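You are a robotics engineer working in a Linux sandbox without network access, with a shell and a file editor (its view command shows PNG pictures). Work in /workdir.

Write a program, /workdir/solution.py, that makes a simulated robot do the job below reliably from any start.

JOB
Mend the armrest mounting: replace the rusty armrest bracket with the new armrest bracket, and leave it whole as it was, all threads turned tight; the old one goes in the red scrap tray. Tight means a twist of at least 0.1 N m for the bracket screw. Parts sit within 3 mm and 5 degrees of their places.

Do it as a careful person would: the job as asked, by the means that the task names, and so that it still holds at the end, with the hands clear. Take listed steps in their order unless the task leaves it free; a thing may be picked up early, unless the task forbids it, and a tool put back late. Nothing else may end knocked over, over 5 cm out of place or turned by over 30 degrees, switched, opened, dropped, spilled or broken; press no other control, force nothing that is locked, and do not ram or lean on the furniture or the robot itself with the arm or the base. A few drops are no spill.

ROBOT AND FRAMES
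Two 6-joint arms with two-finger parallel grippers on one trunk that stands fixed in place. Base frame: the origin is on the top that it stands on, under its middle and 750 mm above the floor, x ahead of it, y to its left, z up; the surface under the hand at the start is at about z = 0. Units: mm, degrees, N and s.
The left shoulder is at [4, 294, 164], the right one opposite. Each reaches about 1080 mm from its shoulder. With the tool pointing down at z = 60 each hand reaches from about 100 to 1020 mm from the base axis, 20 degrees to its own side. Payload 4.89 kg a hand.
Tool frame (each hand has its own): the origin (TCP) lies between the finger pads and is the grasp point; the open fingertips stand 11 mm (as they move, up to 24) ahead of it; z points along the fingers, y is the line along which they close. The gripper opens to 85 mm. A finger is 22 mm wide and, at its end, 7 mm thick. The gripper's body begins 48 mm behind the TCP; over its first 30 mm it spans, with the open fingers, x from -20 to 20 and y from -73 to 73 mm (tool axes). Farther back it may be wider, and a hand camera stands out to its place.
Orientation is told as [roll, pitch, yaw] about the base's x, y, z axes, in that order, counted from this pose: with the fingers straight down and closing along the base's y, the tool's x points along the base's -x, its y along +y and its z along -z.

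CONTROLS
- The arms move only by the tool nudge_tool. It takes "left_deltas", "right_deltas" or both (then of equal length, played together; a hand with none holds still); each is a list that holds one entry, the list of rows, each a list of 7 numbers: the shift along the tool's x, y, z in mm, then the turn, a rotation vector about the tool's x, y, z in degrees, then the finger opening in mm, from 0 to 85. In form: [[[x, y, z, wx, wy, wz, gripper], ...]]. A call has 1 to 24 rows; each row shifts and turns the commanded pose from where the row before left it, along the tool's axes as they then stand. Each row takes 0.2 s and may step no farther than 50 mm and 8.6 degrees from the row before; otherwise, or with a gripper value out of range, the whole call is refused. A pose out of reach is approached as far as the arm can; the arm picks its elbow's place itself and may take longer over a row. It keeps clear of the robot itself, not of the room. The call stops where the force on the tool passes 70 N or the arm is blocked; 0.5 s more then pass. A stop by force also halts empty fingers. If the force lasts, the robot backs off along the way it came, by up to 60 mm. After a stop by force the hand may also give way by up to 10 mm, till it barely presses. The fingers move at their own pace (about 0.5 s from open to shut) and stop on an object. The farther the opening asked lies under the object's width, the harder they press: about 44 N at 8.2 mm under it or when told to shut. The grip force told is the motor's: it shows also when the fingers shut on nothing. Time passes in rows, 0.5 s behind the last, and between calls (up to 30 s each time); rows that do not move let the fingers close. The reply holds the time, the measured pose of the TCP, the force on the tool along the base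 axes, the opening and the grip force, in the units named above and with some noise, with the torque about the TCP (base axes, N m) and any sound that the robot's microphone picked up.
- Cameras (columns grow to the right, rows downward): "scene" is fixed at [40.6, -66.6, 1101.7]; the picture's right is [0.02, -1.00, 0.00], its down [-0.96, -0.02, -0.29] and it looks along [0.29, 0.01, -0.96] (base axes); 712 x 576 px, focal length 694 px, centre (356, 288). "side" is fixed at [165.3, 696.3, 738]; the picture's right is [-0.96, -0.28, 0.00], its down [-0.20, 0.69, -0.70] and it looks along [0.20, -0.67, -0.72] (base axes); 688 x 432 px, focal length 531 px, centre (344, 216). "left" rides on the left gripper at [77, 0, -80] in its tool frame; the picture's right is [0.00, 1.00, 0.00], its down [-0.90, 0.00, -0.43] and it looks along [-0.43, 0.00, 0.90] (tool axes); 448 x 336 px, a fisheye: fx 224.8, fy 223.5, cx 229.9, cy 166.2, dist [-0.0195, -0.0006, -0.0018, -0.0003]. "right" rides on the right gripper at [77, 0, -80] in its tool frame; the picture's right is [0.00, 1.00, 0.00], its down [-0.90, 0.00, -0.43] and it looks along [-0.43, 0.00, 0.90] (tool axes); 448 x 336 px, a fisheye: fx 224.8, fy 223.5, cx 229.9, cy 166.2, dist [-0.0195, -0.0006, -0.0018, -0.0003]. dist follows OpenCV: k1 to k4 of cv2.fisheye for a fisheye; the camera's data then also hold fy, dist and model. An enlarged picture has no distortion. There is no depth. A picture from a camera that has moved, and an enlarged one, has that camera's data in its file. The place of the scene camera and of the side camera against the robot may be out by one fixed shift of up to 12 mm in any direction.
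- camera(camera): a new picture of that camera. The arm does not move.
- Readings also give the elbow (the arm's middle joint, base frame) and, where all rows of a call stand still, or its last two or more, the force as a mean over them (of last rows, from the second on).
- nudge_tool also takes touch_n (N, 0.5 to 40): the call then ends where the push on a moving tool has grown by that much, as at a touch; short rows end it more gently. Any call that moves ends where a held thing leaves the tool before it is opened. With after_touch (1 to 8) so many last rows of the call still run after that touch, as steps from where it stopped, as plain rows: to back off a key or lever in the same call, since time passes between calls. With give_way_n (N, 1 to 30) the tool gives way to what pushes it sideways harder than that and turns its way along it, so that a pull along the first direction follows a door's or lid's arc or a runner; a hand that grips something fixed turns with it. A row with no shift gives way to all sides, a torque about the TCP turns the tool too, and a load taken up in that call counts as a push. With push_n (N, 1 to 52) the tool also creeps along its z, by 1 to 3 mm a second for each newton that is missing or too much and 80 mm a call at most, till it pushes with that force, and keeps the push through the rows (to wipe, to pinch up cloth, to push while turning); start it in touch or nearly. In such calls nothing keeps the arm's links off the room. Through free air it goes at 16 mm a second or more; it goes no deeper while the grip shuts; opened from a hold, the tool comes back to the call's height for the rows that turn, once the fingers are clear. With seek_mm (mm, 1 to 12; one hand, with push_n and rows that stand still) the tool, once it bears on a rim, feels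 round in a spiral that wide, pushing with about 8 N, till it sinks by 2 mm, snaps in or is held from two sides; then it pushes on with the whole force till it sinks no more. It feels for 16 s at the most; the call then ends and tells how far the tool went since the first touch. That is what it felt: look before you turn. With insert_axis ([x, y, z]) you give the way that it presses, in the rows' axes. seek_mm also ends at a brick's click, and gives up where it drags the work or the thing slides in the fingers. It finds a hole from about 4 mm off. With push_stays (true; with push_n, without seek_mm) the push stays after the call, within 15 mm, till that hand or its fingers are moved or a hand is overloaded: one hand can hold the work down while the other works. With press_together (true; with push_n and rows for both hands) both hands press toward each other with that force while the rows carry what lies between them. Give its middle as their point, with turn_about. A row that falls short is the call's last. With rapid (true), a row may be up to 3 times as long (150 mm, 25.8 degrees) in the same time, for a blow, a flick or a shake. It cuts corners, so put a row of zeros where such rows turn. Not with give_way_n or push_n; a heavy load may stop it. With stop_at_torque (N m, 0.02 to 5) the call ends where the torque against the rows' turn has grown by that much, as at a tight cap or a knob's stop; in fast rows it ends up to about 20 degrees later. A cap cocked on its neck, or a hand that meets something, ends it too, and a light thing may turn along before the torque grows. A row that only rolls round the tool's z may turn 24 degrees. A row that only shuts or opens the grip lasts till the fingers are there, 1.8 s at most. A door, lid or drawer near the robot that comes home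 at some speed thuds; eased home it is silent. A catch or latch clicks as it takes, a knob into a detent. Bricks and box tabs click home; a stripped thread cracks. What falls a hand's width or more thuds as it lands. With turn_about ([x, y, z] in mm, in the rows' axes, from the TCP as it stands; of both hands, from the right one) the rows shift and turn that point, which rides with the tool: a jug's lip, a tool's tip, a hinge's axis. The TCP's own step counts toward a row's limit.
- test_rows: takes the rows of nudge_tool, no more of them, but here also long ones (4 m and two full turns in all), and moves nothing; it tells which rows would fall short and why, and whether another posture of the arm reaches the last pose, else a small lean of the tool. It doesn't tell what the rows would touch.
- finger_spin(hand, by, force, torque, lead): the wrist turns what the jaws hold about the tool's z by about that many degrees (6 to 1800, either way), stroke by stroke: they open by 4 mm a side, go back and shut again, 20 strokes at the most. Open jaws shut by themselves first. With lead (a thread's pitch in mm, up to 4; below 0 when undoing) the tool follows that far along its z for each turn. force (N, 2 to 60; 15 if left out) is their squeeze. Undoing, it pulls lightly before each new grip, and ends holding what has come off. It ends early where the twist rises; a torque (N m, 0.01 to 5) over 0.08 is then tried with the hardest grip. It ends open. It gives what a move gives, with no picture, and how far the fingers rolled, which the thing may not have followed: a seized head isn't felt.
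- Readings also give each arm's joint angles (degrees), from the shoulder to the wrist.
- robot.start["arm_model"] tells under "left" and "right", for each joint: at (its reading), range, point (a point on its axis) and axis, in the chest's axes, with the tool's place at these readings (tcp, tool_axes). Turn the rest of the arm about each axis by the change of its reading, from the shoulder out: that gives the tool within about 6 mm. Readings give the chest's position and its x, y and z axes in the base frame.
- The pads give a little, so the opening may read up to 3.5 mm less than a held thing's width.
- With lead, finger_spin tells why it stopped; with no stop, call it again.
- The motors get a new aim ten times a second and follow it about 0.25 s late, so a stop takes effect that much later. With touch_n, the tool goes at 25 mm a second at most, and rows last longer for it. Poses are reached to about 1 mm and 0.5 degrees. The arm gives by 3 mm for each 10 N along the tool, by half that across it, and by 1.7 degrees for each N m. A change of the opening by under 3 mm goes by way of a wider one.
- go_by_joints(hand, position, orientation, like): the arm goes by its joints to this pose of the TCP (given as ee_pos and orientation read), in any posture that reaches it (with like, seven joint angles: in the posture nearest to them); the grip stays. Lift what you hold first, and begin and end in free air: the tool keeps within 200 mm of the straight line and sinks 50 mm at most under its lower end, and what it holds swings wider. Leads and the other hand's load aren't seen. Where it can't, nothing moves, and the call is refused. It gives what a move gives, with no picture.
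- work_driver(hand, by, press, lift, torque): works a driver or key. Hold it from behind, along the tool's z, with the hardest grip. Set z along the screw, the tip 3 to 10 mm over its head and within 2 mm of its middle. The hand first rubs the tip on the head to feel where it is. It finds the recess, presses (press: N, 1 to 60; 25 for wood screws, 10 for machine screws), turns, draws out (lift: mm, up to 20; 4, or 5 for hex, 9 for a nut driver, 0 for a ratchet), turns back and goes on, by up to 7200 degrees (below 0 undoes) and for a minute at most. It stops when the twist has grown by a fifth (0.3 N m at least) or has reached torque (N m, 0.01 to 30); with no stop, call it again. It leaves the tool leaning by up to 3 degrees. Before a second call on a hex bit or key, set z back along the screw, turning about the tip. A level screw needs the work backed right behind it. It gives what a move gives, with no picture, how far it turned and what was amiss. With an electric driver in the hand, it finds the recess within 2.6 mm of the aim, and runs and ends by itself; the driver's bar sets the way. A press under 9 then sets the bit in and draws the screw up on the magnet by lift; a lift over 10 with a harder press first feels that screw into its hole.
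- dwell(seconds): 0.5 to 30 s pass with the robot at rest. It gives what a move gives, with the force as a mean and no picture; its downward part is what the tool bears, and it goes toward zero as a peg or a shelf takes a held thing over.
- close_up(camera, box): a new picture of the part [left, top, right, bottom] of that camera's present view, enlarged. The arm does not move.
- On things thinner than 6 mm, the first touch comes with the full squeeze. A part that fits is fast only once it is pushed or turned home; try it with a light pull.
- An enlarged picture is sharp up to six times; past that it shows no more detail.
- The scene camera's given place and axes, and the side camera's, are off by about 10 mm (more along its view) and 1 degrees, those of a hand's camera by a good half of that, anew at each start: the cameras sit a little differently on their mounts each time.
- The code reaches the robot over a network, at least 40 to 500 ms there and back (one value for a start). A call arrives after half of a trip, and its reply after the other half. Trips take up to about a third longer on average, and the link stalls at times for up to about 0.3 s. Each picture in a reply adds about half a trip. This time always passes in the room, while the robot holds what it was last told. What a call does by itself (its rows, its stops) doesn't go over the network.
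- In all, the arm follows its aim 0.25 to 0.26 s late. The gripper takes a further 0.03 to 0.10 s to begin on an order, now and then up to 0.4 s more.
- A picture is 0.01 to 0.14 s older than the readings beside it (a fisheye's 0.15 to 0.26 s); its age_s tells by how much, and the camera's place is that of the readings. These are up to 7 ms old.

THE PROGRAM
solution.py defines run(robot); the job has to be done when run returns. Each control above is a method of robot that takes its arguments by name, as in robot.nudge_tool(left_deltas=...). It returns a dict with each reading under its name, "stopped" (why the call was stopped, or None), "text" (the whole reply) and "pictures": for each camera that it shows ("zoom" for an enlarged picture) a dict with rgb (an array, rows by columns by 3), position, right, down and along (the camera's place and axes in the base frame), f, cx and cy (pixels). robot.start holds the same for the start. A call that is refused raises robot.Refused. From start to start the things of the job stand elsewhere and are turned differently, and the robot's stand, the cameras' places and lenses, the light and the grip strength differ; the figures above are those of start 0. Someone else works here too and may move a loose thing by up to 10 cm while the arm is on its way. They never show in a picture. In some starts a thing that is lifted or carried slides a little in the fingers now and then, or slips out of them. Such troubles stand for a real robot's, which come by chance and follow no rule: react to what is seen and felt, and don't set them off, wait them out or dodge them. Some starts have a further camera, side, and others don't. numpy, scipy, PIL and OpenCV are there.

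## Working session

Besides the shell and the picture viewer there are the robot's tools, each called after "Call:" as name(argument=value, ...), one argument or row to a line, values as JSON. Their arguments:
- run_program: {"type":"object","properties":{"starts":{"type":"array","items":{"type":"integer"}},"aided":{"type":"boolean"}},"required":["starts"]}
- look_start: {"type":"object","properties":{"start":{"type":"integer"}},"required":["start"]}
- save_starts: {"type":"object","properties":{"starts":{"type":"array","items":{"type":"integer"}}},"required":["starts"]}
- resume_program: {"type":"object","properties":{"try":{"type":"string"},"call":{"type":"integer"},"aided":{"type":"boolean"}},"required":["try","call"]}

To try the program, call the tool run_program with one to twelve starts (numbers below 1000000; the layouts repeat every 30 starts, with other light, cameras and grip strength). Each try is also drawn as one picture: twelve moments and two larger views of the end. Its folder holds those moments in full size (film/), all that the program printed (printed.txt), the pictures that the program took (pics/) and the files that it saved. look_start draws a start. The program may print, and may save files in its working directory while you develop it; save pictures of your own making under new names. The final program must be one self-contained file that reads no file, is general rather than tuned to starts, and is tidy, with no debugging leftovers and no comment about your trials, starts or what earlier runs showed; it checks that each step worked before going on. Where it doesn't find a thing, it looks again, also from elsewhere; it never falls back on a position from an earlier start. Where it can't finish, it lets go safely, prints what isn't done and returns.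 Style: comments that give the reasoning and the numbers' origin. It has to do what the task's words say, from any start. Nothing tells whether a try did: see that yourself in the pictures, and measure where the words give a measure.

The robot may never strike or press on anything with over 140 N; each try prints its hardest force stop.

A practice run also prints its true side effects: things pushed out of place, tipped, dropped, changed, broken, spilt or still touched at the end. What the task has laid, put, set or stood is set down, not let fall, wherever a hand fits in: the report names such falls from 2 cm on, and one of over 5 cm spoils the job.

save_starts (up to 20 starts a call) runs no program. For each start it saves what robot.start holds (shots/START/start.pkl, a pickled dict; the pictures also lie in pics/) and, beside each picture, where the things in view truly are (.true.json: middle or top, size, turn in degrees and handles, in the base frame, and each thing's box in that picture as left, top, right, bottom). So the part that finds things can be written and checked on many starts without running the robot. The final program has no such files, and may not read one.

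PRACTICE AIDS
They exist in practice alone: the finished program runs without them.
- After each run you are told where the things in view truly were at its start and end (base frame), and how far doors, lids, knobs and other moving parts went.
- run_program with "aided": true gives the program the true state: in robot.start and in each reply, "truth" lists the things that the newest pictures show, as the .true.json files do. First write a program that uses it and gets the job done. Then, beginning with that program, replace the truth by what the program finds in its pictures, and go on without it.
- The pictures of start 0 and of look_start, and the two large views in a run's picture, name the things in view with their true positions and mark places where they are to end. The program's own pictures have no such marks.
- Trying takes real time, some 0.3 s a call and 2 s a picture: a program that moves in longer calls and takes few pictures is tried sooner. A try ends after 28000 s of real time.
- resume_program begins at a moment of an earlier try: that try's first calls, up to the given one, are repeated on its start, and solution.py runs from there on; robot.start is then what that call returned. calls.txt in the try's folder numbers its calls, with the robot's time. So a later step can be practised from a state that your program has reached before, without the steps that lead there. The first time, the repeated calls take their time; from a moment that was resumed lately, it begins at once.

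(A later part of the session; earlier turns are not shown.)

```bash
cd /workdir; cat src/c_eye.py src/d_arm.py
```

```text
# -------------------------------------------------------------------- seeing

def told_pose(data):
    """A camera's pose as its picture's data tell it."""
    pose = shift(*data['position'])
    pose[:3, :3] = Rotation.from_matrix(np.column_stack([data['right'], data['down'], data['along']])).as_matrix()
    return pose


class Picture:
    """An enlarged (hence pinhole) picture of the hand's camera."""

    def __init__(self, data, tool, gap, mount):
        self.rgb = cv2.GaussianBlur(np.asarray(data['rgb'], np.float32), (0, 0), 0.7)
        self.focal = data['f']
        self.centre = np.array([data['cx'], data['cy']]) - 0.5  # from pixel corners to pixel middles
        self.told = told_pose(data)
        self.screens = [(tool, solid) for solid in gripper_solids(gap)]
        self.remount(mount)

    def remount(self, mount):
        """Corrects the camera's told place by the step `mount`."""
        self.pose = self.told @ step(mount)
        self.eye = self.pose[:3, 3]
        return self

    def behind(self, shape, pose):
        """Notes that this thing hides what lies behind it."""
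        self.screens = self.screens + [(pose, solid) for solid in shape.solids]
        return self

    def pixels(self, points):
        local = (points - self.eye) @ self.pose[:3, :3]
        return local[..., :2] / np.maximum(local[..., 2:], 1.0) * self.focal + self.centre

    def colours(self, pixels, rgb=None):
        """The colours at a 2-D array of pixels; NaN outside the picture."""
        pixels = np.clip(pixels, -9, 9999).astype(np.float32)
        return cv2.remap(self.rgb if rgb is None else rgb, pixels[..., 0], pixels[..., 1],
                         cv2.INTER_LINEAR, borderValue=(np.nan,) * 3)

    def sees(self, points):
        """Which points are in the frame and not behind the gripper or a noted thing."""
        pixels = self.pixels(points)
        seen = np.all((pixels > 3) & (pixels < np.array(self.rgb.shape[1::-1]) - 4), axis=-1)
        for pose, solid in self.screens:
            seen &= ~solid.hides(apply(inv(pose), points), apply(inv(pose), self.eye))
        return seen

    def tint(self, points, colour):
        """How well the picture shows this colour at these points, 0 to 1; NaN if none is seen."""
        points = points[self.sees(points)]
        if not len(points):
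            return np.nan
        return float(np.mean(likeness(self.colours(self.pixels(points)[None]), colour)))


def likeness(rgb, colour):
    """1 inside a colour's ranges of red/green and blue/green, fading to 0 within 10 % outside."""
    ratios = np.log((rgb[..., ::2] + 4) / (rgb[..., 1:2] + 4))
    low, high = np.log(colour).T
    return np.clip(1 + np.minimum(ratios - low, high - ratios).min(axis=-1) / 0.1, 0, 1)


class Edges:
    """Where a picture shows the edges of a shape that stands at about `pose`.

    Each visible edge point looks across its edge, `reach` mm to either side, for
    the most marked change of colour; a near change is preferred to a far one.
    """

    def __init__(self, picture, shape, pose, reach):
        self.picture, self.tolerance = picture, min(0.4, shape.spacing / 3)
        index = shape.visible(apply(inv(pose), picture.eye))
        index = index[picture.sees(apply(pose, shape.points[index]))]
        self.points, self.weight = shape.points[index], shape.weights[index]
        world = apply(pose, self.points)
        pixels = picture.pixels(world)
        self.scale = norm(world - picture.eye, axis=1) / picture.focal  # mm a pixel
        along = unit(picture.pixels(apply(pose, self.points + 0.1 * shape.tangents[index])) - pixels)
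        self.across = along @ [[0, 1], [-1, 0]]
        self.found, self.clear = pixels, np.zeros(len(index))
        if not len(index):
            return
        span = max(2.5, reach / np.median(self.scale))
        offsets = np.arange(-np.ceil(2 * span) - 2, np.ceil(2 * span) + 3) / 2
        line = pixels[:, None] + offsets[:, None] * self.across[:, None]
        profile = sum(picture.colours(line + side * along[:, None]) for side in (-1.5, 0, 1.5)) / 3
        # Sensor noise grows with the root of the brightness, so the root evens it out.
        change = np.nan_to_num(norm(np.sqrt(profile[:, 2:]) - np.sqrt(profile[:, :-2]), axis=-1))
        before, here, after = change[:, :-2], change[:, 1:-1], change[:, 2:]
        offsets = offsets[2:-2]
        marked = here / (here + 0.35) * ((here >= before) & (here > after))
        best = np.arange(len(index)), np.argmax(marked * np.exp(-(offsets / span) ** 2), axis=1)
        bend = np.minimum(before[best] + after[best] - 2 * here[best], -1e-6)
        offset = offsets[best[1]] + np.clip((before[best] - after[best]) / bend / 4, -0.25, 0.25)
        self.found = pixels + offset[:, None] * self.across
        self.clear = np.clip(marked[best] / 0.2 - 0.6, 0, 1)  # grain alone stays under 0.12

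    def misses(self, pose):
        """By how many mm the model's edges miss those found."""
        pixels = self.picture.pixels(apply(pose, self.points))
        return np.sum((pixels - self.found) * self.across, axis=1) * self.scale

    def costs(self, pose, slack):
        """The misses, cut down so that a point that took a wrong edge hardly pulls."""
        misses = self.misses(pose) / slack
        return np.sign(misses) * np.sqrt(np.log1p(misses ** 2) * self.clear * self.weight)

    def agreement(self, pose):
        """The share of the model's visible edges that the picture bears out."""
        hits = np.abs(self.misses(pose)) < np.maximum(self.tolerance, self.scale)
        return np.sum(self.weight * self.clear * hits) / max(15.0, self.weight.sum())


def fit(shape, picture, guess, doubt):
    """The pose near `guess` at which the shape best matches the picture, and how well (0 to 1).

    `doubt` says, in the shape's axes, how far each of the three shifts and three
    turns may be off; 0 holds it fixed.
    """
    doubt, amounts = np.array(doubt, float), np.zeros(6)
    for reach in shape.spacing / np.array([1, 1, 2, 3, 4]):
        edges = Edges(picture, shape, guess @ step(amounts * doubt), reach)
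        amounts = least_squares(lambda trial: np.r_[trial, edges.costs(guess @ step(trial * doubt), reach / 3)],
                                amounts, max_nfev=12).x
    pose = guess @ step(amounts * doubt)
    return pose, edges.agreement(pose)


def search(shape, picture, guesses, radius, count, apart=False):
    """The `count` likeliest poses of a shape (if `apart`, each at another place), with scores from 0 to 1.

    Each of the guesses (which differ in turn or height) is tried at every level
    shift within `radius`. For this the picture is redrawn from straight above,
    once for each height at which the shape has edges or colours.
    """
    middle = guesses[0][:3, 3]
    pixel = norm(picture.eye - middle) / picture.focal
    cell = max(radius / 80, shape.spacing / 2, 1.3 * pixel)
    outline = np.vstack([shape.points] + [points for points, _ in shape.patches])
    extent = max(np.abs(apply(guess, outline) - middle)[:, :2].max() for guess in guesses)
    span, border = int(radius / cell), int(extent / cell) + 2
    ticks = np.arange(-span - border, span + border + 1) * cell
    grid = np.stack(np.meshgrid(ticks, ticks, 0.0, indexing='ij'), axis=-1)[:, :, 0] + middle
    smooth = cv2.GaussianBlur(picture.rgb, (0, 0), 0.4 * cell / pixel)

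    @cache
    def view(height):
        colours = picture.colours(picture.pixels(grid + [0, 0, height * cell]), smooth)
        return colours, *np.gradient(np.sqrt(colours), axis=(0, 1))

    @cache
    def evidence(height, kind):
        """A map of a colour (a pair of ranges), or of edges that run one way (an angle)."""
        colours, dx, dy = view(height)
        if isinstance(kind, tuple):
            return np.nan_to_num(likeness(colours, kind)).astype(np.float32)
        c, s = float(np.cos(np.radians(kind))), float(np.sin(np.radians(kind)))
        change = np.nan_to_num(np.maximum(norm(c * dy - s * dx, axis=-1) - norm(c * dx + s * dy, axis=-1), 0))
        return cv2.GaussianBlur(change / (change + 0.2), (0, 0), 0.7)

    def mean(points, kinds, weights):
        total = np.zeros((2 * span + 1,) * 2, np.float32)
        cells = np.round((points - middle) / cell).astype(int) + [border, border, 0]
        for (i, j, height), kind, weight in zip(cells, kinds, weights):
            total += weight * evidence(height, kind)[i:i + len(total), j:j + len(total)]
        return total / max(sum(weights), 1e-6)

    scores = []
    for guess in guesses:
        index = shape.visible(apply(inv(guess), picture.eye))
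        index = index[::len(index) // 120 + 1]
        points, tangents = apply(guess, shape.points[index]), shape.tangents[index] @ guess[:3, :3].T
        sight = points - picture.eye
        tangents = tangents - sight * tangents[:, 2:] / sight[:, 2:]  # as they run on the map
        angles = np.round(np.degrees(np.arctan2(tangents[:, 1], tangents[:, 0])) / 15) % 12 * 15
        score = mean(points, angles, shape.weights[index])
        for points, colour in shape.patches:
            score *= 0.1 + 0.9 * mean(apply(guess, points), [colour] * len(points), [1] * len(points))
        scores.append(score)
    scores, results = np.array(scores), []
    for _ in range(count):
        k, i, j = np.unravel_index(np.argmax(scores), scores.shape)
        results.append((shift((i - span) * cell, (j - span) * cell) @ guesses[k], float(scores[k, i, j])))
        scores[slice(None) if apart else k, max(i - 6, 0):i + 7, max(j - 6, 0):j + 7] = 0
    return results


def locate(shape, picture, guesses, radius, doubt, least=0.5):
    """The shape's pose near the guesses, or None unless its colours and `least` of its edges show there."""
    best = None
    for guess in guesses[:1] + [hit for hit, _ in search(shape, picture, guesses, radius, 12)]:
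        pose, share = fit(shape, picture, guess, doubt)
        tints = [picture.tint(apply(pose, points), colour) for points, colour in shape.patches]
        if share > least and not any(tint < 0.4 for tint in tints):
            best, least = pose, share
        if least > 0.9:
            break
    return best


def calibrate(shape, pictures, poses, height):
    """The step that corrects the camera's told place, and the share of edges that bear it out.

    `poses` are where each picture alone puts the same unmoved thing. They differ
    only because the camera sits otherwise than told, and the right step makes
    them one, at the thing's known height.
    """
    doubt = np.array([8, 8, 8, 1, 1, 1, 20, 20, 0, 0.3, 0.3, 5.0])
    amounts, first = np.zeros(12), at_height(poses[0], height)
    edge_sets = [Edges(p, shape, pose, 1.0) for p, pose in zip(pictures, poses)]
    for slack in (10, 1, 0.3, 0.2, 0.2):

        def costs(trial):
            for picture in pictures:
                picture.remount((trial * doubt)[:6])
            pose = first @ step((trial * doubt)[6:])
            return np.concatenate([trial * min(1, 0.3 / slack)] + [e.costs(pose, slack) for e in edge_sets])

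        amounts = least_squares(costs, amounts, max_nfev=30).x
        mount, pose = (amounts * doubt)[:6], first @ step((amounts * doubt)[6:])
        edge_sets = [Edges(p.remount(mount), shape, pose, min(3.0, 0.6 + slack)) for p in pictures]
    return mount, pose, np.median([edges.agreement(pose) for edges in edge_sets])


# -------------------------------------------------------------------- moving

# From the arm's model: the wrist lies 242 mm behind the TCP, in a plane 134 mm beside
# the first axis. With the wrist under 200 mm from that axis the shoulder swings in under it.
WRIST, ARM_OFFSET, NEAREST = np.array([0, 0, -242.0]), 134.0, 200.0


class Arm:
    """One arm: its readings, and its moves as rows of nudge_tool."""

    def __init__(self, robot, side):
        self.robot, self.side = robot, side
        self.foot = np.array(robot.start['arm_model'][side]['point'][0][:2])  # the upright first axis
        self.read(robot.start)
        self.aim = self.pose  # the commanded pose, from which rows count
        self.opening = min(85.0, self.gap)

    def read(self, reply):
        self.pose = shift(*reply[self.side + '_ee_pos'])
        self.pose[:3, :3] = Rotation.from_euler('xyz', reply[self.side + '_orientation'], degrees=True).as_matrix()
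        self.pose = self.pose @ DOWN
        self.gap = reply[self.side + '_finger_gap']
        self.force = np.array(reply[self.side + '_wrist_force'])
        self.roll = reply[self.side + '_joint angles'][6]

    def rows(self, poses):
        return [[*map(float, between(a, b)), float(self.opening)] for a, b in zip([self.aim] + poses, poses)]

    def nudge(self, poses, **options):
        """Plays one row to each pose. Tells whether a touch ended it; any other stop is a Trouble."""
        reply = self.robot.nudge_tool(**{self.side + '_deltas': [self.rows(poses)]}, **options)
        self.read(reply)
        stop = reply['stopped'] or ''
        touched = 'as much as was asked' in stop
        # The hand scatters by half a millimetre round its aim, so a small miss is believed only in part.
        miss = self.pose[:3, 3] - poses[-1][:3, 3]
        self.aim = shift(*(-0.65 * miss if norm(miss) < 1.5 and not stop else 0 * miss)) @ self.pose
        if stop and not touched:
            raise Trouble(stop)
        return touched

    def move(self, *poses, pace=45.0, touch=None):
        """Goes through the poses in straight lines, `pace` mm a row. Tells whether it touched."""
        path = []
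        for start, end in zip((self.aim,) + poses, poses):
            change = between(start, end)
            count = int(max(norm(change[:3]) / pace, norm(change[3:]) / 7.5)) + 1
            path += [start @ step(change * (k + 1) / count) for k in range(count)]
        if pace > 10:
            path.append(path[-1])  # time to come to rest
        for first in range(0, len(path), 24):
            if self.nudge(path[first:first + 24], **({'touch_n': touch} if touch else {})):
                return True
        if norm(between(self.pose, poses[-1])) > 8:
            raise Trouble('the hand has not got to where it was sent')
        return False

    def rise(self, by, pace=10.0):
        self.move(raised(self.aim, by), pace=pace)

    def bring(self, point, goal, **options):
        """Shifts the hand, without turning it, so that a point of the tool frame comes to `goal`."""
        return self.move(shift(*(goal - apply(self.aim, point))) @ self.aim, **options)

    def fingers(self, opening):
        self.opening = opening
        self.nudge([self.aim])

    def spin(self, **arguments):
        """finger_spin; gives the reason for which it stopped."""
        reply = self.robot.finger_spin(hand=self.side, **arguments)
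        self.read(reply)
        self.aim, self.opening = self.pose, min(85.0, self.gap)
        return reply['stopped'] or ''

    def polar(self, pose):
        """The wrist's distance and bearing from the first axis, and the last joint's angle."""
        x, y = apply(pose, WRIST)[:2] - self.foot
        distance, bearing = np.hypot(x, y), np.degrees(np.arctan2(y, x))
        slant = np.degrees(np.arcsin(ARM_OFFSET / max(distance, ARM_OFFSET)))
        return np.array([distance, bearing, wrap(heading(pose) - bearing - slant)])

    def route(self, goal, height):
        """Poses that lead to `goal`: up, round the arm's foot at that height, and down.

        The hand turns the way that keeps the last joint within its range.
        """
        start, end = self.polar(self.aim), self.polar(goal)
        start[2] = self.roll + wrap(start[2] - self.roll)
        tilts = [turn(z=-heading(pose)) @ shift(*-pose[:3, 3]) @ pose for pose in (self.aim, goal)]
        height = max(height, self.aim[2, 3], goal[2, 3])
        count = int(max(abs(end[1] - start[1]) / 20, abs(end[2] - start[2]) / 60)) + 1
        poses = []
        for share in np.linspace(0, 1, count + 1):
            distance, bearing, roll = start + share * (end - start)
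            slant = np.degrees(np.arcsin(ARM_OFFSET / max(distance, ARM_OFFSET)))
            pose = turn(z=roll + bearing + slant) @ tilts[0] @ step(share * between(*tilts))
            wrist = self.foot + apply(turn(z=bearing), [distance, 0, 0])[:2]
            poses.append(shift(*(wrist - apply(pose, WRIST)[:2]), height) @ pose)
        return poses + [goal]

    def reaches(self, goal, height):
        """Whether the arm gets to `goal`, with its shoulder clear of what stands under the hand."""
        if self.polar(goal)[0] < NEAREST:
            return False
        reply = self.robot.test_rows(**{self.side + '_deltas': [self.rows(self.route(goal, height))]})
        return 'every row is in reach' in reply['text']


class Camera:
    """A hand's camera."""

    def __init__(self, arm):
        self.arm, self.lens = arm, arm.robot.start['pictures'][arm.side]
        self.offset = inv(arm.pose) @ told_pose(self.lens)
        self.mount = np.zeros(6)

    def take(self, points, margin=0.0):
        """An enlarged picture of these points and `margin` mm round them."""
        lens = self.lens
        local = apply(inv(self.arm.pose @ self.offset @ step(self.mount)), np.atleast_2d(points))
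        angle = np.arctan2(norm(local[:, :2], axis=1), local[:, 2])[:, None]
        pixels = unit(local[:, :2]) * lens['f'] * angle * (1 + lens['dist'][0] * angle ** 2) + [lens['cx'], lens['cy']]
        extra = lens['f'] * np.arctan(margin / norm(local, axis=1))[:, None]
        size = np.array(lens['rgb'].shape[1::-1]) - 1
        low, high = np.clip([(pixels - extra).min(axis=0), (pixels + extra).max(axis=0)], 0, size)
        # A box of 76 pixels is the sixfold enlargement; past 330 the picture's rim is drawn out.
        half = np.clip((high - low) / 2, 38, [170, 165])
        middle = np.clip((low + high) / 2, half, size - half)
        corners = [int(c) for c in np.r_[middle - half, middle + half]]
        reply = self.arm.robot.close_up(camera=self.arm.side, box=corners)
        return Picture(reply['pictures']['zoom'], self.arm.pose, self.arm.gap, self.mount)

    def vantage(self, point, distance, yaw=0.0, slant=20.0, pitch=0.0):
        """The hand pose from which the point is seen `slant` degrees from the hand's axis.

        25 degrees is the picture's middle; the fingertips begin at about 33.
        """
        sight = apply(turn(y=-slant), [0, 0, distance])
        return level(point, yaw) @ turn(y=-pitch) @ DOWN @ shift(*-(self.offset[:3, 3] + sight))
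```

```bash
cd /workdir; cat src/e_handler.py
```

```text
# ------------------------------------------------- finding, taking, setting down

class Thing:
    """A thing of the job and its last known pose.

    rests: the heights and tilts at which it may lie. yaws: its headings that look different.
    """

    def __init__(self, name, shape, rests, yaws=(-180, 180)):
        self.name, self.shape, self.yaws = name, shape, yaws
        self.rests = [shift(z=rest) if np.isscalar(rest) else rest for rest in rests]
        self.pose = None

    def guesses(self, place):
        """Every way in which it may lie at a place, so finely turned that its ends are within 3 mm."""
        reach = norm(self.shape.points[:, :2], axis=1).max()
        return [level([*place, 0], yaw) @ rest for rest in self.rests
                for yaw in np.arange(*self.yaws, min(6, np.degrees(6 / reach)))]


# Places over which the camera looks round: the arm's half of the table, then its rim.
LOOKOUTS = ((300, 200), (300, -30), (300, 430), (480, 100), (480, 330), (480, -150), (250, -200))
# Where a load feels for its seat, round the place that was seen. The holes leave about 1.2 mm of play.
FEELERS = 1.5 * np.array([(0, 0, 0), (1, 0, 0), (-1, 0, 0), (0, 1, 0), (0, -1, 0), (2, 0, 0), (-2, 0, 0)])


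class Handler:
    """The left arm with its camera."""

    def __init__(self, robot):
        self.arm = Arm(robot, 'left')
        self.camera = Camera(self.arm)
        self.load = None  # the thing in the fingers,
        self.grip = None  # its pose in the tool frame,
        self.width = 0.0  # and its width between them

    def screens(self):
        """Shapes and poses of things that hide parts of others."""
        return []

    def height(self):
        """The TCP's height at which hand and load pass 12 mm over the highest part of the work."""
        depth = apply(self.grip, self.load.shape.points)[:, 2].max() if self.load else 0
        return MOUNT_Z + SOCKET_TOP + 12 + max(depth + 12, 28)

    def go(self, goal):
        if norm(goal[:2, 3] - self.arm.aim[:2, 3]) < 25 and norm(between(self.arm.aim, goal)[3:]) < 15:
            self.arm.move(goal, pace=20)
        else:
            self.arm.move(*self.arm.route(goal, self.height()), pace=30 if self.load else 45)

    def reachable(self, goals):
        """The first of these hand poses that the arm gets to."""
        for goal in goals:
            if self.arm.reaches(goal, self.height()):
                return goal
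        raise Trouble('it is out of reach')

    def look(self, points, margin):
        picture = self.camera.take(points, margin)
        for shape, pose in self.screens():
            picture.behind(shape, pose)
        return picture.behind(self.load.shape, self.arm.pose @ self.grip) if self.load else picture

    def look_round(self, place):
        """A wide picture from high over a place."""
        self.go(self.reachable(level([place[0] + out, place[1], 420]) @ DOWN for out in (60, 130, 200)))
        return self.look([*place, 0], 320)

    def sightings(self, thing, pictures):
        """Likely poses of a thing in wide pictures, best first."""
        found = []
        for picture in pictures:
            sight, height = picture.pose[:3, 2], thing.rests[0][2, 3]
            middle = picture.eye + sight * (height - picture.eye[2]) / sight[2]
            radius = 0.55 * norm(middle - picture.eye)
            for pose, _ in search(thing.shape, picture, thing.guesses(middle[:2]), radius, 3, apart=True):
                found += search(thing.shape, picture, thing.guesses(pose[:2, 3]), 25, 1)
        return [pose for pose, score in sorted(found, key=lambda hit: -hit[1]) if score > 0.3]

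    def whereabouts(self, thing):
        """Poses at which to look for a thing: its last one, then what wide looks show, ever farther off."""
        places = list(LOOKOUTS)
        if thing.pose is not None:
            yield thing.pose
            last = thing.pose[:2, 3]
            places = [last] + sorted(places, key=lambda place: norm(last - place))
        for place in places:
            yield from self.sightings(thing, [self.look_round(place)])[:2]

    def measure(self, thing, guess, radius=16):
        """The thing's pose from a close picture, or None if it is not near `guess`."""
        picture = self.look(apply(guess, thing.shape.points), radius)
        loose = len(thing.rests) > 1
        return locate(thing.shape, picture, [guess @ turn(z=yaw) for yaw in (0, -2, 2, -4, 4, -6, 6)], radius,
                      [3, 3, 3 * loose, 3 * loose, 3 * loose, 3])

    def find(self, thing, vantage):
        """Measures where a thing is now, from the hand pose that `vantage` gives for it."""
        for guess in self.whereabouts(thing):
            try:
                goal = vantage(guess)
            except Trouble:
                continue
            self.go(goal)
            pose = self.measure(thing, guess)
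            if pose is not None:
                thing.pose = pose
                return pose
        raise Unfinished(f'the {thing.name} was not found within reach')

    def survey(self, thing, distance=200.0):
        """Finds a thing from straight above."""
        def vantage(pose):
            return self.reachable(self.camera.vantage(pose[:3, 3], distance, 0, slant) for slant in (18, 5, -8))
        return self.find(thing, vantage)

    def pick(self, thing, grasps, width, hover):
        """Finds a thing, grips it by the first of `grasps` (in its frame) within reach, and lifts it."""
        def grasp(pose):
            return self.reachable(pose @ candidate for candidate in grasps)

        self.arm.opening = width + 20
        pose = self.find(thing, lambda guess: raised(grasp(guess), hover))
        self.seize(thing, grasp(pose), width)

    def seize(self, thing, grasp, width, opening=0.0):
        arm = self.arm
        arm.move(raised(grasp, 30), pace=20)
        if arm.move(raised(grasp, 10), pace=5, touch=12) or arm.move(grasp, pace=3, touch=8):
            if arm.pose[2, 3] > grasp[2, 3] + 2:
                raise Trouble(f'the fingers met something on the way to the {thing.name}')
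        arm.fingers(opening)
        if not max(width - 4, opening + 1) < arm.gap < width + 4:
            raise Trouble(f'the fingers shut to {arm.gap:.0f} mm, not on the {thing.name}')
        # The fingers bring the thing into their middle and square to their pads.
        grip = inv(arm.pose) @ thing.pose
        self.load, self.grip, self.width = thing, shift(y=-grip[1, 3]) @ grip, width

    def lift(self, by):
        """Draws the load straight up, at first gently, in case it is still fast."""
        if self.arm.move(raised(self.arm.aim, 15), pace=3, touch=25):
            raise Trouble(f'the {self.load.name} does not come free')
        self.arm.rise(by - 15, pace=15)

    def check_hold(self):
        """Notes it if the load has slipped out. Tells whether something is held."""
        if self.load and self.arm.gap < max(self.width - 5, self.arm.opening + 1):
            thing, fallen, self.load = self.load, self.arm.pose @ self.grip, None
            if norm(fallen[:2, 3] - thing.pose[:2, 3]) > 20:  # else it is back where it came from
                thing.pose = level([*fallen[:2, 3], 0], heading(fallen)) @ thing.rests[0]
        return self.load is not None

    def inspect(self):
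        """Measures how the load sits in the fingers."""
        name, tool = self.load.name, self.arm.pose
        if not self.check_hold():
            raise Trouble(f'the {name} has slipped out')
        pose = self.see_load(tool @ self.grip, tool @ shift(z=fingertip(self.width) - 4))
        if pose is None:
            raise Trouble(f'the {name} does not show in the fingers as it should')
        self.grip = inv(tool) @ pose

    def see_load(self, last, pads):
        """The load's pose. From its last one it can only have slid or swung between the pads."""
        guesses = [pads @ shift(z=slide) @ turn(y=swing) @ inv(pads) @ last
                   for slide in (0, 4, 8) for swing in sorted(range(-12, 13, 2), key=abs)]
        picture = self.camera.take(apply(last, self.load.shape.points), 14)
        return locate(self.load.shape, picture, guesses, 12, [3] * 6)

    def set_down(self, goal, entry, slack, point=(0, 0, 0), force=4.0):
        """Lowers the load to the pose `goal` by touch and lets go.

        entry: how far over the goal it can first meet something. slack: by how much it may stop short.
        point: the point of the load whose place matters most.
        """
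        arm = self.arm
        self.go(raised(goal, entry + 12) @ inv(self.grip))
        self.inspect()
        arm.move(raised(goal, entry + 6) @ inv(self.grip), pace=5)
        held, place, short = apply(self.grip, point), apply(goal, point), entry
        for aside in FEELERS:
            arm.bring(held, place + aside + (short + 3) * UP, pace=3)
            short = self.lower(held, place + aside, short, slack, force)
            if short < slack:
                return self.release(goal)
            arm.rise(2.5, pace=3)
        raise Trouble(f'the {self.load.name} stopped {short:.1f} mm short of its place')

    def lower(self, held, place, entry, slack, force):
        """Lowers a point of the tool frame toward a place till it touches; tells how far over it that is.

        The hand strays in a long move, so it goes in short ones till the load is well past `entry`.
        """
        height = entry + 3
        while height > -slack:
            fall = 7 if height > entry - 15 else 20
            height -= fall
            if self.arm.bring(held, place + height * UP, pace=fall / 5.9, touch=force):
                return apply(self.arm.pose, held)[2] - place[2]
        raise Trouble(f'the {self.load.name} met nothing where it was to go')

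    def play(self):
        """How much wider than their load the fingers open. In the block a screw has close neighbours."""
        return 8 if self.width < 15 else 14

    def release(self, pose):
        """Lets go of the load, which lies at `pose`, and rises till the fingertips are clear of it."""
        top = apply(pose, self.load.shape.points)[:, 2].max()
        self.load.pose, self.load = pose, None
        self.arm.fingers(self.width + self.play())
        self.arm.move(at_height(self.arm.aim, top + 55), pace=12)

    def persist(self, action, *arguments, tries=5):
        """Does a step, and begins it again after a trouble."""
        for _ in range(tries):
            try:
                return action(*arguments)
            except Trouble as trouble:
                print('trouble:', trouble)
                last = trouble
                self.back_off()
        raise Unfinished(last)

    def back_off(self):
        try:
            if not self.check_hold():
                self.arm.fingers(max(self.arm.gap, self.width + self.play()))
            self.arm.rise(30 if self.load else 60)
        except Trouble:
            self.check_hold()
```

```bash
cd /workdir; cat src/f_job.py; cat hooks.py; cat f.sh
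```

```text
# ----------------------------------------------------------------------- the job

def leaning(grasp, leans=(0, 10, 15, 20, 25)):
    """A grasp, then the same with the hand leant about its closing line, as near the arm's foot it must be."""
    return [grasp @ turn(y=angle) for angle in leans]


def tilts(*angles):
    """No tilt, and tilts by each of these angles to all sides, about 8 degrees apart."""
    return [np.eye(4)] + [turn(*apply(turn(z=side), [angle, 0, 0])) for angle in angles
                          for side in np.linspace(0, 360, 4 * round(angle / 5 + 0.5), endpoint=False)]


# Grasps, as hand poses in the thing's frame. The fingertips stop 2 to 3 mm over what lies under them.
COVER_GRASPS = leaning(shift(z=26) @ DOWN, (0,))
BRACKET_GRASPS = leaning(level([0, SOCKET_Y, 28], 90) @ DOWN, (0, -10, -15, -20, -25))
DRIVER_GRASPS = leaning(shift(z=-19) @ DOWN)
SCREW_GRASP = shift(z=18.6) @ DOWN
COVER_PARK = shift(40, -110, -PLATE)  # a free place on the seat, in the mount's frame
MEETING = level([420, 40, 449], 45)  # the driver's pose when the right hand comes to its bar
RIGHT_PARK = level([480, -480, 400]) @ DOWN
LOOSE = HEAD_HEIGHT + THREAD  # the head's top over the plate, when the screw is not turned in
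PARKED = SCREW_LENGTH - BLOCK_BORE  # the head's top over the block
TIGHT = 0.13  # N m: the 0.1 asked for, and a margin for the reading's noise


class Job(Handler):

    def __init__(self, robot):
        super().__init__(robot)
        self.helper = Arm(robot, 'right')
        self.helper_camera = Camera(self.helper)
        lying = [raised(LYING, z) for z in (SEAT_Z, 0)]
        self.mount = Thing('armrest mounting', COVERED, [MOUNT_Z])
        self.cover = Thing('cover', COVER, [SEAT_Z, MOUNT_Z + 8, 0], (-90, 90))
        self.rusty = Thing('rusty bracket', RUSTY, [MOUNT_Z] + lying)
        self.new = Thing('new bracket', NEW, [REST_Z] + lying)
        self.block = Thing('screw block', BLOCK, [BLOCK_HEIGHT], (-180, 0))
        self.tray = Thing('red tray', TRAY, [TRAY_Z], (-90, 90))
        self.driver = Thing('electric driver', DRIVER, [DRIVER_Z], (-45, 45))
        self.stand = Thing("driver's stand", STAND, [STAND_Z], (-90, 90))
        self.screws = [Thing('screw', SCREW, [SEAT_Z]) for _ in SCREW_HOLES]
        # For each screw that stands in a hole: the thing with the hole, and the head's pose in its frame.
        self.homes = {screw: (self.mount, shift(x, 0, HEAD_HEIGHT)) for screw, x in zip(self.screws, SCREW_HOLES)}
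        self.way = None  # whether the driver's bar was last seen set to drive in

    def screens(self):
        screens = [(SCREW, base.pose @ head) for base, head in self.homes.values() if base.pose is not None]
        return screens + ([(BARE, self.mount.pose)] if self.mount.shape in (RUSTY, NEW) else [])

    def steps(self):
        """The steps in their order: what each does, its method and that method's arguments."""
        yield 'the things found', self.get_bearings
        yield 'the cover taken off', self.cover_off
        for k, screw in enumerate(self.screws):
            yield f'screw {k + 1} undone', self.drive, screw, False
        yield 'the driver put back', self.return_driver
        for k, screw in enumerate(self.screws):
            yield f'screw {k + 1} taken out', self.move_screw, screw, self.block, shift(BLOCK_HOLES[k]), PARKED
        yield 'the rusty bracket in the tray', self.scrap_rusty
        yield 'the new bracket on the pins', self.fit_new
        for k, screw in enumerate(self.screws):
            yield f'screw {k + 1} put in', self.move_screw, screw, self.mount, shift(SCREW_HOLES[k]), LOOSE
        for k, screw in enumerate(self.screws):
            yield f'screw {k + 1} driven home', self.drive, screw, True
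        yield 'the driver put back', self.return_driver
        for k, screw in enumerate(self.screws):
            yield f'screw {k + 1} tight', self.tighten, screw
        yield 'the cover put on', self.cover_on

    # ------------------------------------------------------------ looking round

    def get_bearings(self):
        self.arm.opening = 60
        self.arm.move(at_height(self.arm.aim, 420))
        self.helper.move(at_height(self.helper.aim, RIGHT_PARK[2, 3]), RIGHT_PARK)
        pictures = [self.look_round(place) for place in LOOKOUTS[2::-1]]
        self.block.pose = next(iter(self.sightings(self.block, pictures)), None)
        self.calibrate()
        for thing in (self.mount, self.new, self.tray, self.driver):
            sightings = self.sightings(thing, [picture.remount(self.camera.mount) for picture in pictures])
            thing.pose = next(iter(sightings), None)

    def calibrate(self):
        """Learns how the camera sits on the hand, from looks at the block from several sides."""
        self.block.rests *= 2  # its height cannot be trusted before this
        middle = self.survey(self.block, 250)[:3, 3]
        self.block.rests = self.block.rests[:1]
        views = []
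        # Yaw, pitch, distance and side step. The side steps lead away from the leaflet behind the block.
        for yaw, pitch, distance, side in ((0, 0, 190, 0), (-80, 0, 210, -45), (-80, -20, 240, 0), (0, 20, 230, 50),
                                           (80, 0, 210, 45), (80, -20, 300, 0), (0, 0, 330, 0)):
            goal = self.camera.vantage(middle, distance, yaw, 25, pitch) @ shift(y=side)
            if self.arm.reaches(goal, 0):
                self.arm.move(*self.arm.route(goal, 0))
                picture = self.camera.take(middle, 78)
                pose = locate(BLOCK, picture, [self.block.pose @ turn(z=a) for a in range(-6, 7, 2)], 28,
                              [3, 3, 10, 0, 0, 3])
                views += [(picture, pose)] if pose is not None else []
        if len(views) < 5:
            raise Trouble('too few looks showed the screw block')
        mount, self.block.pose, share = calibrate(BLOCK, *zip(*views), BLOCK_HEIGHT)
        if share < 0.6:
            raise Trouble('the looks at the screw block do not agree')
        self.camera.mount = mount

    # ---------------------------------------------------------------- the cover

    def beside(self, seat, offset):
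        """A vantage for find(): the load is held at this offset from its seat, and leaves the view free."""
        return lambda pose: pose @ shift(*offset) @ seat @ inv(self.grip)

    def cover_off(self):
        if self.cover.pose is None:
            self.cover.pose = self.survey(self.mount)
        if not self.load:
            self.pick(self.cover, COVER_GRASPS, 32, 40)
            self.lift(30)
        self.set_down(self.mount.pose @ COVER_PARK, 0, 8)
        self.mount.shape = RUSTY

    def cover_on(self):
        if not self.load:
            self.pick(self.cover, COVER_GRASPS, 32, 40)
            self.lift(30)
        mount = self.find(self.mount, self.beside(np.eye(4), (60, -65, 70)))
        self.set_down(mount, PIN_TOP, 4)
        pose = self.survey(self.cover, 180)
        miss = between(mount, pose)
        if norm(miss[:3]) > 2.5 or norm(miss[3:]) > 3:
            raise Trouble('the cover is not in its place')

    # ------------------------------------------------------------- the brackets

    def scrap_rusty(self):
        if not self.load:
            if self.rusty.pose is None:
                self.rusty.pose = self.mount.pose
            self.pick(self.rusty, BRACKET_GRASPS, 48, 45)
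            self.lift(35)
        self.mount.shape = BARE

        def vantage(tray):
            # The bracket leaves the view free straight under the camera; at 370 mm it passes over the driver.
            goal = self.camera.vantage(tray[:3, 3], 370, heading(tray) + 90, 0)
            return self.reachable(shift(out) @ goal for out in (0, 50, 100, 150))

        tray = self.find(self.tray, vantage)
        # Near the arm's foot the hand has to lean outward: the bracket then lands on its far end first.
        far_end = shift(100, 0, TRAY_FLOOR - TRAY_Z)
        seats = [far_end @ turn(y=tilt) @ shift(-88 if tilt else -100) @ turn(z=yaw) @ shift(y=-33) @ LYING
                 for tilt in (0, 4, 8, 12, 16) for yaw in (0, 180)]
        goal = shift(8) @ self.reachable(shift(-8) @ tray @ seat @ inv(self.grip) for seat in seats)
        self.set_down(goal @ self.grip, TRAY_Z, 8)
        self.arm.rise(150, pace=45)
        inside = between(self.survey(self.tray, 340), self.survey(self.rusty, 300))
        if abs(inside[0]) > 30 or abs(inside[1]) > 50:
            raise Trouble('the rusty bracket is not in the tray')

    def fit_new(self):
        if not self.load:
            self.pick(self.new, BRACKET_GRASPS, 48, 45)
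            self.lift(35)
        mount = self.find(self.mount, self.beside(np.eye(4), (0, 50, 45)))
        self.set_down(mount, PIN_TOP + PLATE, 4, force=6)
        miss = between(mount, self.survey(self.new))
        if norm(miss[:3]) > 2.5 or norm(miss[3:]) > 3:
            raise Trouble('the new bracket is not in its place')
        self.mount.shape, self.mount.pose = NEW, at_height(level(self.new.pose[:3, 3], heading(self.new.pose)), MOUNT_Z)

    # --------------------------------------------------------------- the screws

    def over_hole(self, base, hole):
        """Brings the fingers over a hole, and gives the hole's pose as seen from there."""
        def vantage(pose):
            # The fingers hide what lies ahead of them, so they stand past the thing's middle.
            x, y, z = (pose @ hole)[:3, 3]
            return level([max(x, pose[0, 3] + 30), y, z + 65]) @ DOWN
        return level((self.find(base, vantage) @ hole)[:3, 3])

    def stands(self, hole, height):
        """Whether a screw stands in this hole, upright or leaning, with its head at this height."""
        pivot = raised(hole, -3)
        guesses = [pivot @ tilt @ shift(z=height + 3) for tilt in tilts(7, 13, 19)]
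        pose = locate(SCREW, self.camera.take(guesses[0][:3, 3], 14), guesses, 5, [1, 1, 0, 3, 3, 0], 0.66)
        return pose is not None and norm(apply(pose, [0, 0, -height - 3]) - pivot[:3, 3]) < 2.5

    def see_load(self, last, pads):
        if self.load.shape is not SCREW:
            return super().see_load(last, pads)
        # A screw is too small for its size to tell its distance, so its depth in the fingers is kept.
        head = shift(z=-HEAD_HEIGHT / 2)
        guesses = [last @ head @ tilt @ inv(head) for tilt in tilts(8, 16, 24, 32, 40)]
        pose = locate(SCREW, self.camera.take(apply(last, SCREW.points), 6), guesses, 6, [1, 1, 0, 4, 4, 0], 0.6)
        if pose is None:
            return None
        # Its tip is seen to about 1.5 mm, no better than the grip tells it, so only a clear change counts.
        moved = norm(apply(pose - last, [0, 0, -SCREW_LENGTH])) > 2 or lean(inv(last) @ pose) > 7
        return pose if moved else last

    def reach_screw(self, screw):
        """Looks at a screw in its hole and shuts the fingers on its head."""
        base, head = self.homes[screw]
        self.arm.opening = 19
        hole = self.over_hole(base, at_height(head, 0))
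        self.go(raised(hole, 50) @ DOWN)
        if not self.stands(hole, head[2, 3]):
            raise Trouble('the screw does not stand in its hole')
        screw.pose = raised(hole, head[2, 3])
        self.seize(screw, raised(hole, max(head[2, 3], 6.6)) @ SCREW_GRASP, 11, (0, 6, 8)[self.screws.index(screw)])

    def move_screw(self, screw, base, hole, height):
        if not self.load:
            self.reach_screw(screw)
            self.lift(22)
            del self.homes[screw]
        depth = SCREW_LENGTH - height
        place = self.over_hole(base, hole)
        self.set_down(raised(place, height), depth, depth - 2.5, (0, 0, -SCREW_LENGTH), force=3)
        self.homes[screw] = base, raised(hole, height)
        if not self.stands(place, height):
            raise Trouble('the screw does not stand in its hole')

    def tighten(self, screw):
        self.reach_screw(screw)
        self.load = None
        stop = self.arm.spin(by=90, lead=1, torque=TIGHT)
        self.arm.fingers(19)
        self.arm.rise(30)
        if 'twist' not in stop:
            raise Trouble('the screw is not tight yet')

    # --------------------------------------------------------------- the driver

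    def take_driver(self):
        if not self.load:
            self.pick(self.driver, DRIVER_GRASPS, 42, 65)
            self.stand.pose = at_height(self.driver.pose, STAND_Z)
            self.lift(DRIVER_Z - 20)

    def return_driver(self):
        self.take_driver()
        seat = shift(z=DRIVER_Z - STAND_Z)
        self.go(raised(self.stand.pose @ seat, DRIVER_Z - 20) @ inv(self.grip))
        stand = self.find(self.stand, self.beside(seat, (12, 0, STAND_BORE + 30)))
        self.set_down(stand @ seat, STAND_BORE, 8, (0, 0, -DRIVER_LENGTH), force=6)

    def set_bar(self, inward):
        """The right hand pushes the driver's bar across: with its green end in, it drives in."""
        helper = self.helper
        self.go(MEETING @ inv(self.grip))
        self.inspect()
        # The open fingers come level round the bar, 3 mm under its middle to stay clear of the body.
        fork = self.arm.pose @ self.grip @ shift(z=-BAR_DEPTH - 3) @ turn(y=-80) @ DOWN
        ready = fork @ shift(z=-120)
        helper.move(shift(60, -60, 0) @ ready, ready)

        def drives_in():
            rgb = self.helper_camera.take(fork[:3, 3], 45).rgb
            return bool(np.sum(likeness(rgb, RED) > 0.5) > np.sum(likeness(rgb, GREEN) > 0.5))

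        self.way = drives_in()
        if self.way != inward:
            helper.move(fork, pace=20)
            helper.move(fork @ shift(y=-21 if inward else 21), pace=1.5, touch=8)
            helper.move(fork, ready, pace=20)
            self.way = drives_in()
        helper.move(shift(60, -60, 0) @ ready, RIGHT_PARK)
        if self.way != inward:
            raise Trouble("the driver's bar has not gone across")

    def drive(self, screw, inward):
        """Sets the bit in a screw's recess and presses, which starts the motor, till the screw moves no more."""
        self.take_driver()
        if self.way != inward:
            self.set_bar(inward)
        arm, head = self.arm, self.homes[screw][1]
        seat = head @ shift(z=DRIVER_LENGTH)
        mount = self.find(self.mount, self.beside(seat, (55, 0, 25)))
        self.go(raised(mount @ seat, 12) @ inv(self.grip))
        self.inspect()
        arm.move(raised(mount @ seat, 7) @ inv(self.grip), pace=5)
        tip, top = apply(self.grip, [0, 0, -DRIVER_LENGTH]), (mount @ head)[:3, 3]
        arm.bring(tip, top + 3 * UP, pace=3)
        if not arm.bring(tip, top - 6 * UP, pace=1, touch=3):
            raise Trouble('the bit met no screw')
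        heights = [apply(arm.pose, tip)[2]]
        for _ in range(6):
            arm.nudge([arm.aim] * 20, push_n=12, insert_axis=[float(c) for c in -arm.aim[2, :3]])
            heights.append(apply(arm.pose, tip)[2])
            if len(heights) > 2 and abs(heights[-1] - heights[-2]) < 0.6:
                break
        arm.rise(15, pace=5)
        if (heights[0] - heights[-1]) * (1 if inward else -1) < THREAD / 2:
            raise Trouble('the screw has not followed the driver')
        goal = HEAD_HEIGHT if inward else LOOSE
        self.homes[screw] = self.mount, at_height(head, goal)


def run(robot):
    job = Job(robot)
    steps = list(job.steps())
    for done, (words, action, *arguments) in enumerate(steps):
        try:
            job.persist(action, *arguments)
        except Unfinished as reason:
            print('stopped:', reason)
            print('not done:', '; '.join(step[0] for step in steps[done:]))
            return
        print('done:', words)
    job.arm.move(at_height(job.arm.aim, 300))


# ---------------------------------------------------------------- dev hooks
import pickle, time
np.set_printoptions(precision=1, suppress=True, linewidth=200)
class Spy:
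    def __init__(s, robot):
        s.robot = robot; s.start = robot.start; s.last = robot.start; s.Refused = robot.Refused; s.n = 0; s.calls = 0; s.truth = robot.start.get('truth'); s.tag = ''
    def __getattr__(s, name):
        def call(**k):
            r = getattr(s.robot, name)(**k); s.calls += 1
            if 'left_ee_pos' in r: s.last = r
            if name == 'close_up':
                s.n += 1; s.truth = r.get('truth'); p = r['pictures']['zoom']
                d = dict(p, last={a: b for a, b in s.last.items() if a not in ('pictures', 'truth')}, truth=s.truth, mount=MOUNT[0], side=k['camera'])
                d['rgb'] = cv2.imencode('.png', p['rgb'])[1]
                pickle.dump(d, open('p%03d.pkl' % s.n, 'wb'))
            elif name != 'test_rows':
                for l in r['text'].split('\n'):
                    if l.startswith('heard'): print('      >', l, 't', r['t'])
            return r
        return call
    def st(s, tag='', h='left'):
        l = s.last; print('     ', tag, 't', l['t'], l[h+'_ee_pos'], l[h+'_orientation'], 'F', l[h+'_wrist_force'], 'T', l[h+'_ft_torque'], 'gap', l[h+'_finger_gap'], (l['stopped'] or '')[-40:] if tag not in ('touch',) else '')
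MOUNT = [np.zeros(6)]
SPY = [None]
NAMES = {id(v): k for k, v in list(globals().items()) if isinstance(v, Shape)}
def true_poses(shape):
    n = NAMES[id(shape)]; out = []
    for t in SPY[0].truth or []:
        if 'centre' not in t: continue
        c = np.array(t['centre'], float); y = t.get('yaw', 0); m = t['name']
        if (m == 'armrest bracket' and n == 'NEW') or (m == 'rusty armrest bracket' and n in ('RUSTY', 'COVERED')): out.append((c, (0, 25, 4), t))
        if m == 'screw cover' and n == 'COVER': out.append((c, (0, 0, 8.5), t))
        if m == 'screw block' and n == 'BLOCK': out.append((c, (0, 0, -6), t))
        if m == 'red scrap tray' and n == 'TRAY': out.append((c, (0, 0, -12.5), t))
        if m == 'tool block' and n == 'STAND': out.append((c, (42, 0, -35), t))
        if m == 'typist seat' and n == 'BARE': out.append((c, (0, -155, -32), t))
        if m == 'bracket screw' and n == 'SCREW': out.append((c, (0, 0, -7.5), t))
        if m == 'electric cross screwdriver shaft' and n == 'DRIVER' and t.get('pivot'): out.append((np.array(t['pivot'], float), (0, 0, -220), t))
    return out
_fit = fit; LASTFIT = []
def fit(*a, **k):
    r = _fit(*a, **k); LASTFIT.append(round(float(r[1]), 2)); return r
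_locate = locate; LOG = []
def locate(shape, picture, guesses, radius, doubt, *more):
    LASTFIT.clear(); t0 = time.process_time(); pose = _locate(shape, picture, guesses, radius, doubt, *more); n = NAMES[id(shape)]; s = SPY[0]
    LOG.append(dict(n=s.n, shape=n, pose=pose, guesses=guesses, radius=radius, doubt=doubt, screens=[(p, [k for k, v in globals().items() if isinstance(v, Shape) and so in v.solids][:1]) for p, so in picture.screens[5:]]))
    pickle.dump(LOG, open('log.pkl', 'wb'))
    ref = pose if pose is not None else guesses[0]; T = sorted(true_poses(shape), key=lambda o: norm(apply(ref, o[1]) - o[0]))
    e = 'err %s tilt %s/%.0f' % (apply(ref, T[0][1]) - T[0][0], T[0][2].get('tilt'), lean(ref)) if T else ''
    tints = [round(picture.tint(apply(ref, p), c), 1) for p, c in shape.patches]
    print('   p%03d' % s.n, n, 'OK' if pose is not None else 'NONE', ref[:3, 3], '%.1f' % heading(ref), [LASTFIT[0], max(LASTFIT)], tints, e)
    return pose
_calibrate = calibrate
def calibrate(*a):
    r = _calibrate(*a); MOUNT[0] = r[0]; print('   calib', r[0], r[1][:3, 3], round(r[2], 2)); return r
_nudge = Arm.nudge; MOVES = []
def nudge(self, poses, **o):
    g0 = self.gap; a0 = self.aim; p0 = self.pose
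    try: r = _nudge(self, poses, **o)
    except Trouble: SPY[0].st('STOP', self.side); raise
    MOVES.append((self.side, a0, p0, poses[-1], self.pose, len(poses), o, r, SPY[0].last['t'], self.force))
    if r or 'push_n' in o or (len(poses) == 1 and g0 - self.gap > 3): SPY[0].st('touch' if r else 'push' if o else 'grip', self.side)
    return r
Arm.nudge = nudge
_spin = Arm.spin
def spin(self, **a):
    r = _spin(self, **a); SPY[0].st('spin'); print('      ', [l for l in SPY[0].last['text'].split('\n') if l.startswith(('strokes', 'fingers'))]); return r
Arm.spin = spin
_release = Handler.release
def release(self, pose):
    print('      release: off', between(pose, self.arm.pose @ self.grip)); _release(self, pose)
Handler.release = release
_run = run
def run(robot):
    import builtins, io, traceback
    SPY[0] = Spy(robot); f = open('dev.txt', 'w'); P = builtins.print
    def pr(*a, **k):
        text = ' '.join(map(str, a))
        if not text.startswith(' '): text += '   [t %.0f, call %d]' % (SPY[0].last['t'], SPY[0].calls)
        P(text, file=f, flush=True)
        if not text.startswith((' ', 'done')): P(text[:170])
    globals()['print'] = pr
    try: _run(SPY[0])
    except Exception: pr(' ' + traceback.format_exc()); pr('CRASH', traceback.format_exc().split('\n')[-2])
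    pickle.dump(MOVES, open('moves.pkl', 'wb'))
#!/bin/sh
sed -e 's/  */ /g' -e 's/\[ /[/g' | cut -c1-${1:-140}
```

```bash
cd /workdir; ls runs | tail -8; grep -n -A25 "screw 3 put in" runs/031_start1/dev.txt | ./f.sh 170 | head -60; sed -n '335,352p' runs/031_start1/calls.txt | cut -c1-200
```

```text
027_start9
028_start16
029_start16
030_start16
031_start1
031_start15
031_start27
031_start6
125:done: screw 3 put in [t 500, call 321]
126- p067 DRIVER OK [341. 536.1 226. ] -0.7 [0.8, 0.81] [1.0] err [2. 0.1 0. ] tilt None/0
127- grip t 513.0 [340.7, 536.3, 208.1] [0.0, 0.0, -0.7] F [-0.7, 0.4, 0.1] T [-0.02, 0.03, -0.01] gap 42.0 
128- p068 DRIVER OK [420. 39.5 448.4] 44.8 [0.91, 0.91] [1.0] err [1.1 0.4 0.4] tilt None/0
129- > heard: click t 533.6
130- p071 NEW OK [405. 5.9 75. ] 0.4 [0.9, 0.9] [1.0, 1.0] err [0.9 -0.1 0. ] tilt 0/0
131- p072 DRIVER OK [338. 9.7 318.8] 0.1 [0.93, 0.93] [1.0] err [0.8 -0.3 0.8] tilt None/0
132- touch t 551.2 [337.9, 4.2, 285.2] [0.6, -0.8, 0.3] F [0.2, -0.1, -2.6] T [0.02, 0.05, -0.03] gap 42.0 
133- push t 555.9 [338.2, 3.4, 280.6] [0.8, -0.7, 0.4] F [-1.1, 1.5, 6.4] T [0.22, 0.14, 0.03] gap 42.0 
134- push t 560.5 [339.0, 3.3, 277.8] [0.2, -1.2, 0.4] F [0.1, 0.1, 11.8] T [-0.02, 0.13, 0.0] gap 42.0 
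135- push t 565.2 [338.7, 3.7, 276.0] [0.2, -1.2, 0.6] F [-0.2, -1.7, 6.1] T [0.02, -0.01, 0.06] gap 42.0 
136- push t 569.9 [338.6, 3.3, 273.3] [0.4, -1.0, 0.3] F [1.0, -2.3, 0.3] T [-0.41, -0.27, -0.03] gap 42.8 
137- push t 574.5 [338.3, 3.6, 271.3] [0.4, -0.9, 0.3] F [-0.8, -1.2, 6.5] T [-0.11, 0.02, 0.11] gap 42.1 
138- push t 579.2 [338.1, 3.9, 269.2] [0.3, -0.9, 0.3] F [1.5, -2.1, -1.9] T [-0.3, -0.21, -0.05] gap 42.3 
139-done: screw 1 driven home [t 580, call 354]
140- p073 NEW OK [405.1 6.3 75. ] 0.3 [0.92, 0.92] [1.0, 1.0] err [0.9 0.3 0. ] tilt 0/0
141- p074 DRIVER OK [403.1 7.2 325.8] 1.0 [0.69, 0.74] [0.8] err [-1. -0.3 -0.1] tilt None/1
142- touch t 591.0 [404.7, 5.1, 275.2] [0.0, -0.7, -0.1] F [0.4, -0.1, -3.5] T [0.02, 0.05, 0.01] gap 42.2 
143- push t 595.7 [405.5, 4.9, 270.7] [0.0, -0.5, -0.1] F [-1.3, 0.9, 8.1] T [0.11, 0.27, 0.0] gap 42.2 
144- push t 600.4 [405.5, 5.0, 269.1] [-0.1, -1.1, 0.4] F [-1.3, 2.9, 16.5] T [0.38, 0.62, 0.06] gap 42.2 
145- push t 605.0 [405.1, 4.9, 267.4] [0.0, -1.2, -0.1] F [1.4, -1.2, -0.9] T [0.01, -0.46, 0.0] gap 42.5 
146- push t 609.7 [404.9, 5.3, 265.6] [0.1, -1.3, 0.0] F [0.7, 0.1, 8.1] T [0.06, -0.19, 0.3] gap 41.9 
147- STOP t 612.2 [405.0, 5.3, 265.8] [0.1, -1.6, 0.5] F [0.0, -0.1, -3.2] T [0.01, -0.07, -0.04] gap 41.9 e commanded pose is now the measured one
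148-trouble: stopped in row 10 (left hand): the force on the tool passed its limit at 70 N (the readings are from after the stop); the commanded pose is now the measured 
149- p075 NEW OK [405.1 6.1 75. ] 0.3 [0.95, 0.95] [1.0, 1.0] err [0.9 0.1 0. ] tilt 0/0
150- p076 DRIVER OK [402.7 6.5 320.4] -0.7 [0.75, 0.75] [0.7] err [4.4 0.4 -1.6] tilt None/1
335 528.0 s close_up
336 530.2 s nudge_tool
337 533.6 s nudge_tool
338 536.4 s nudge_tool
339 536.6 s close_up
340 540.4 s nudge_tool
341 543.4 s nudge_tool
342 543.6 s close_up
343 546.2 s nudge_tool
344 546.3 s close_up
345 547.8 s nudge_tool
346 548.8 s nudge_tool
347 551.2 s nudge_tool
348 555.9 s nudge_tool
349 560.5 s nudge_tool
350 565.2 s nudge_tool
351 569.9 s nudge_tool
352 574.5 s nudge_tool
```

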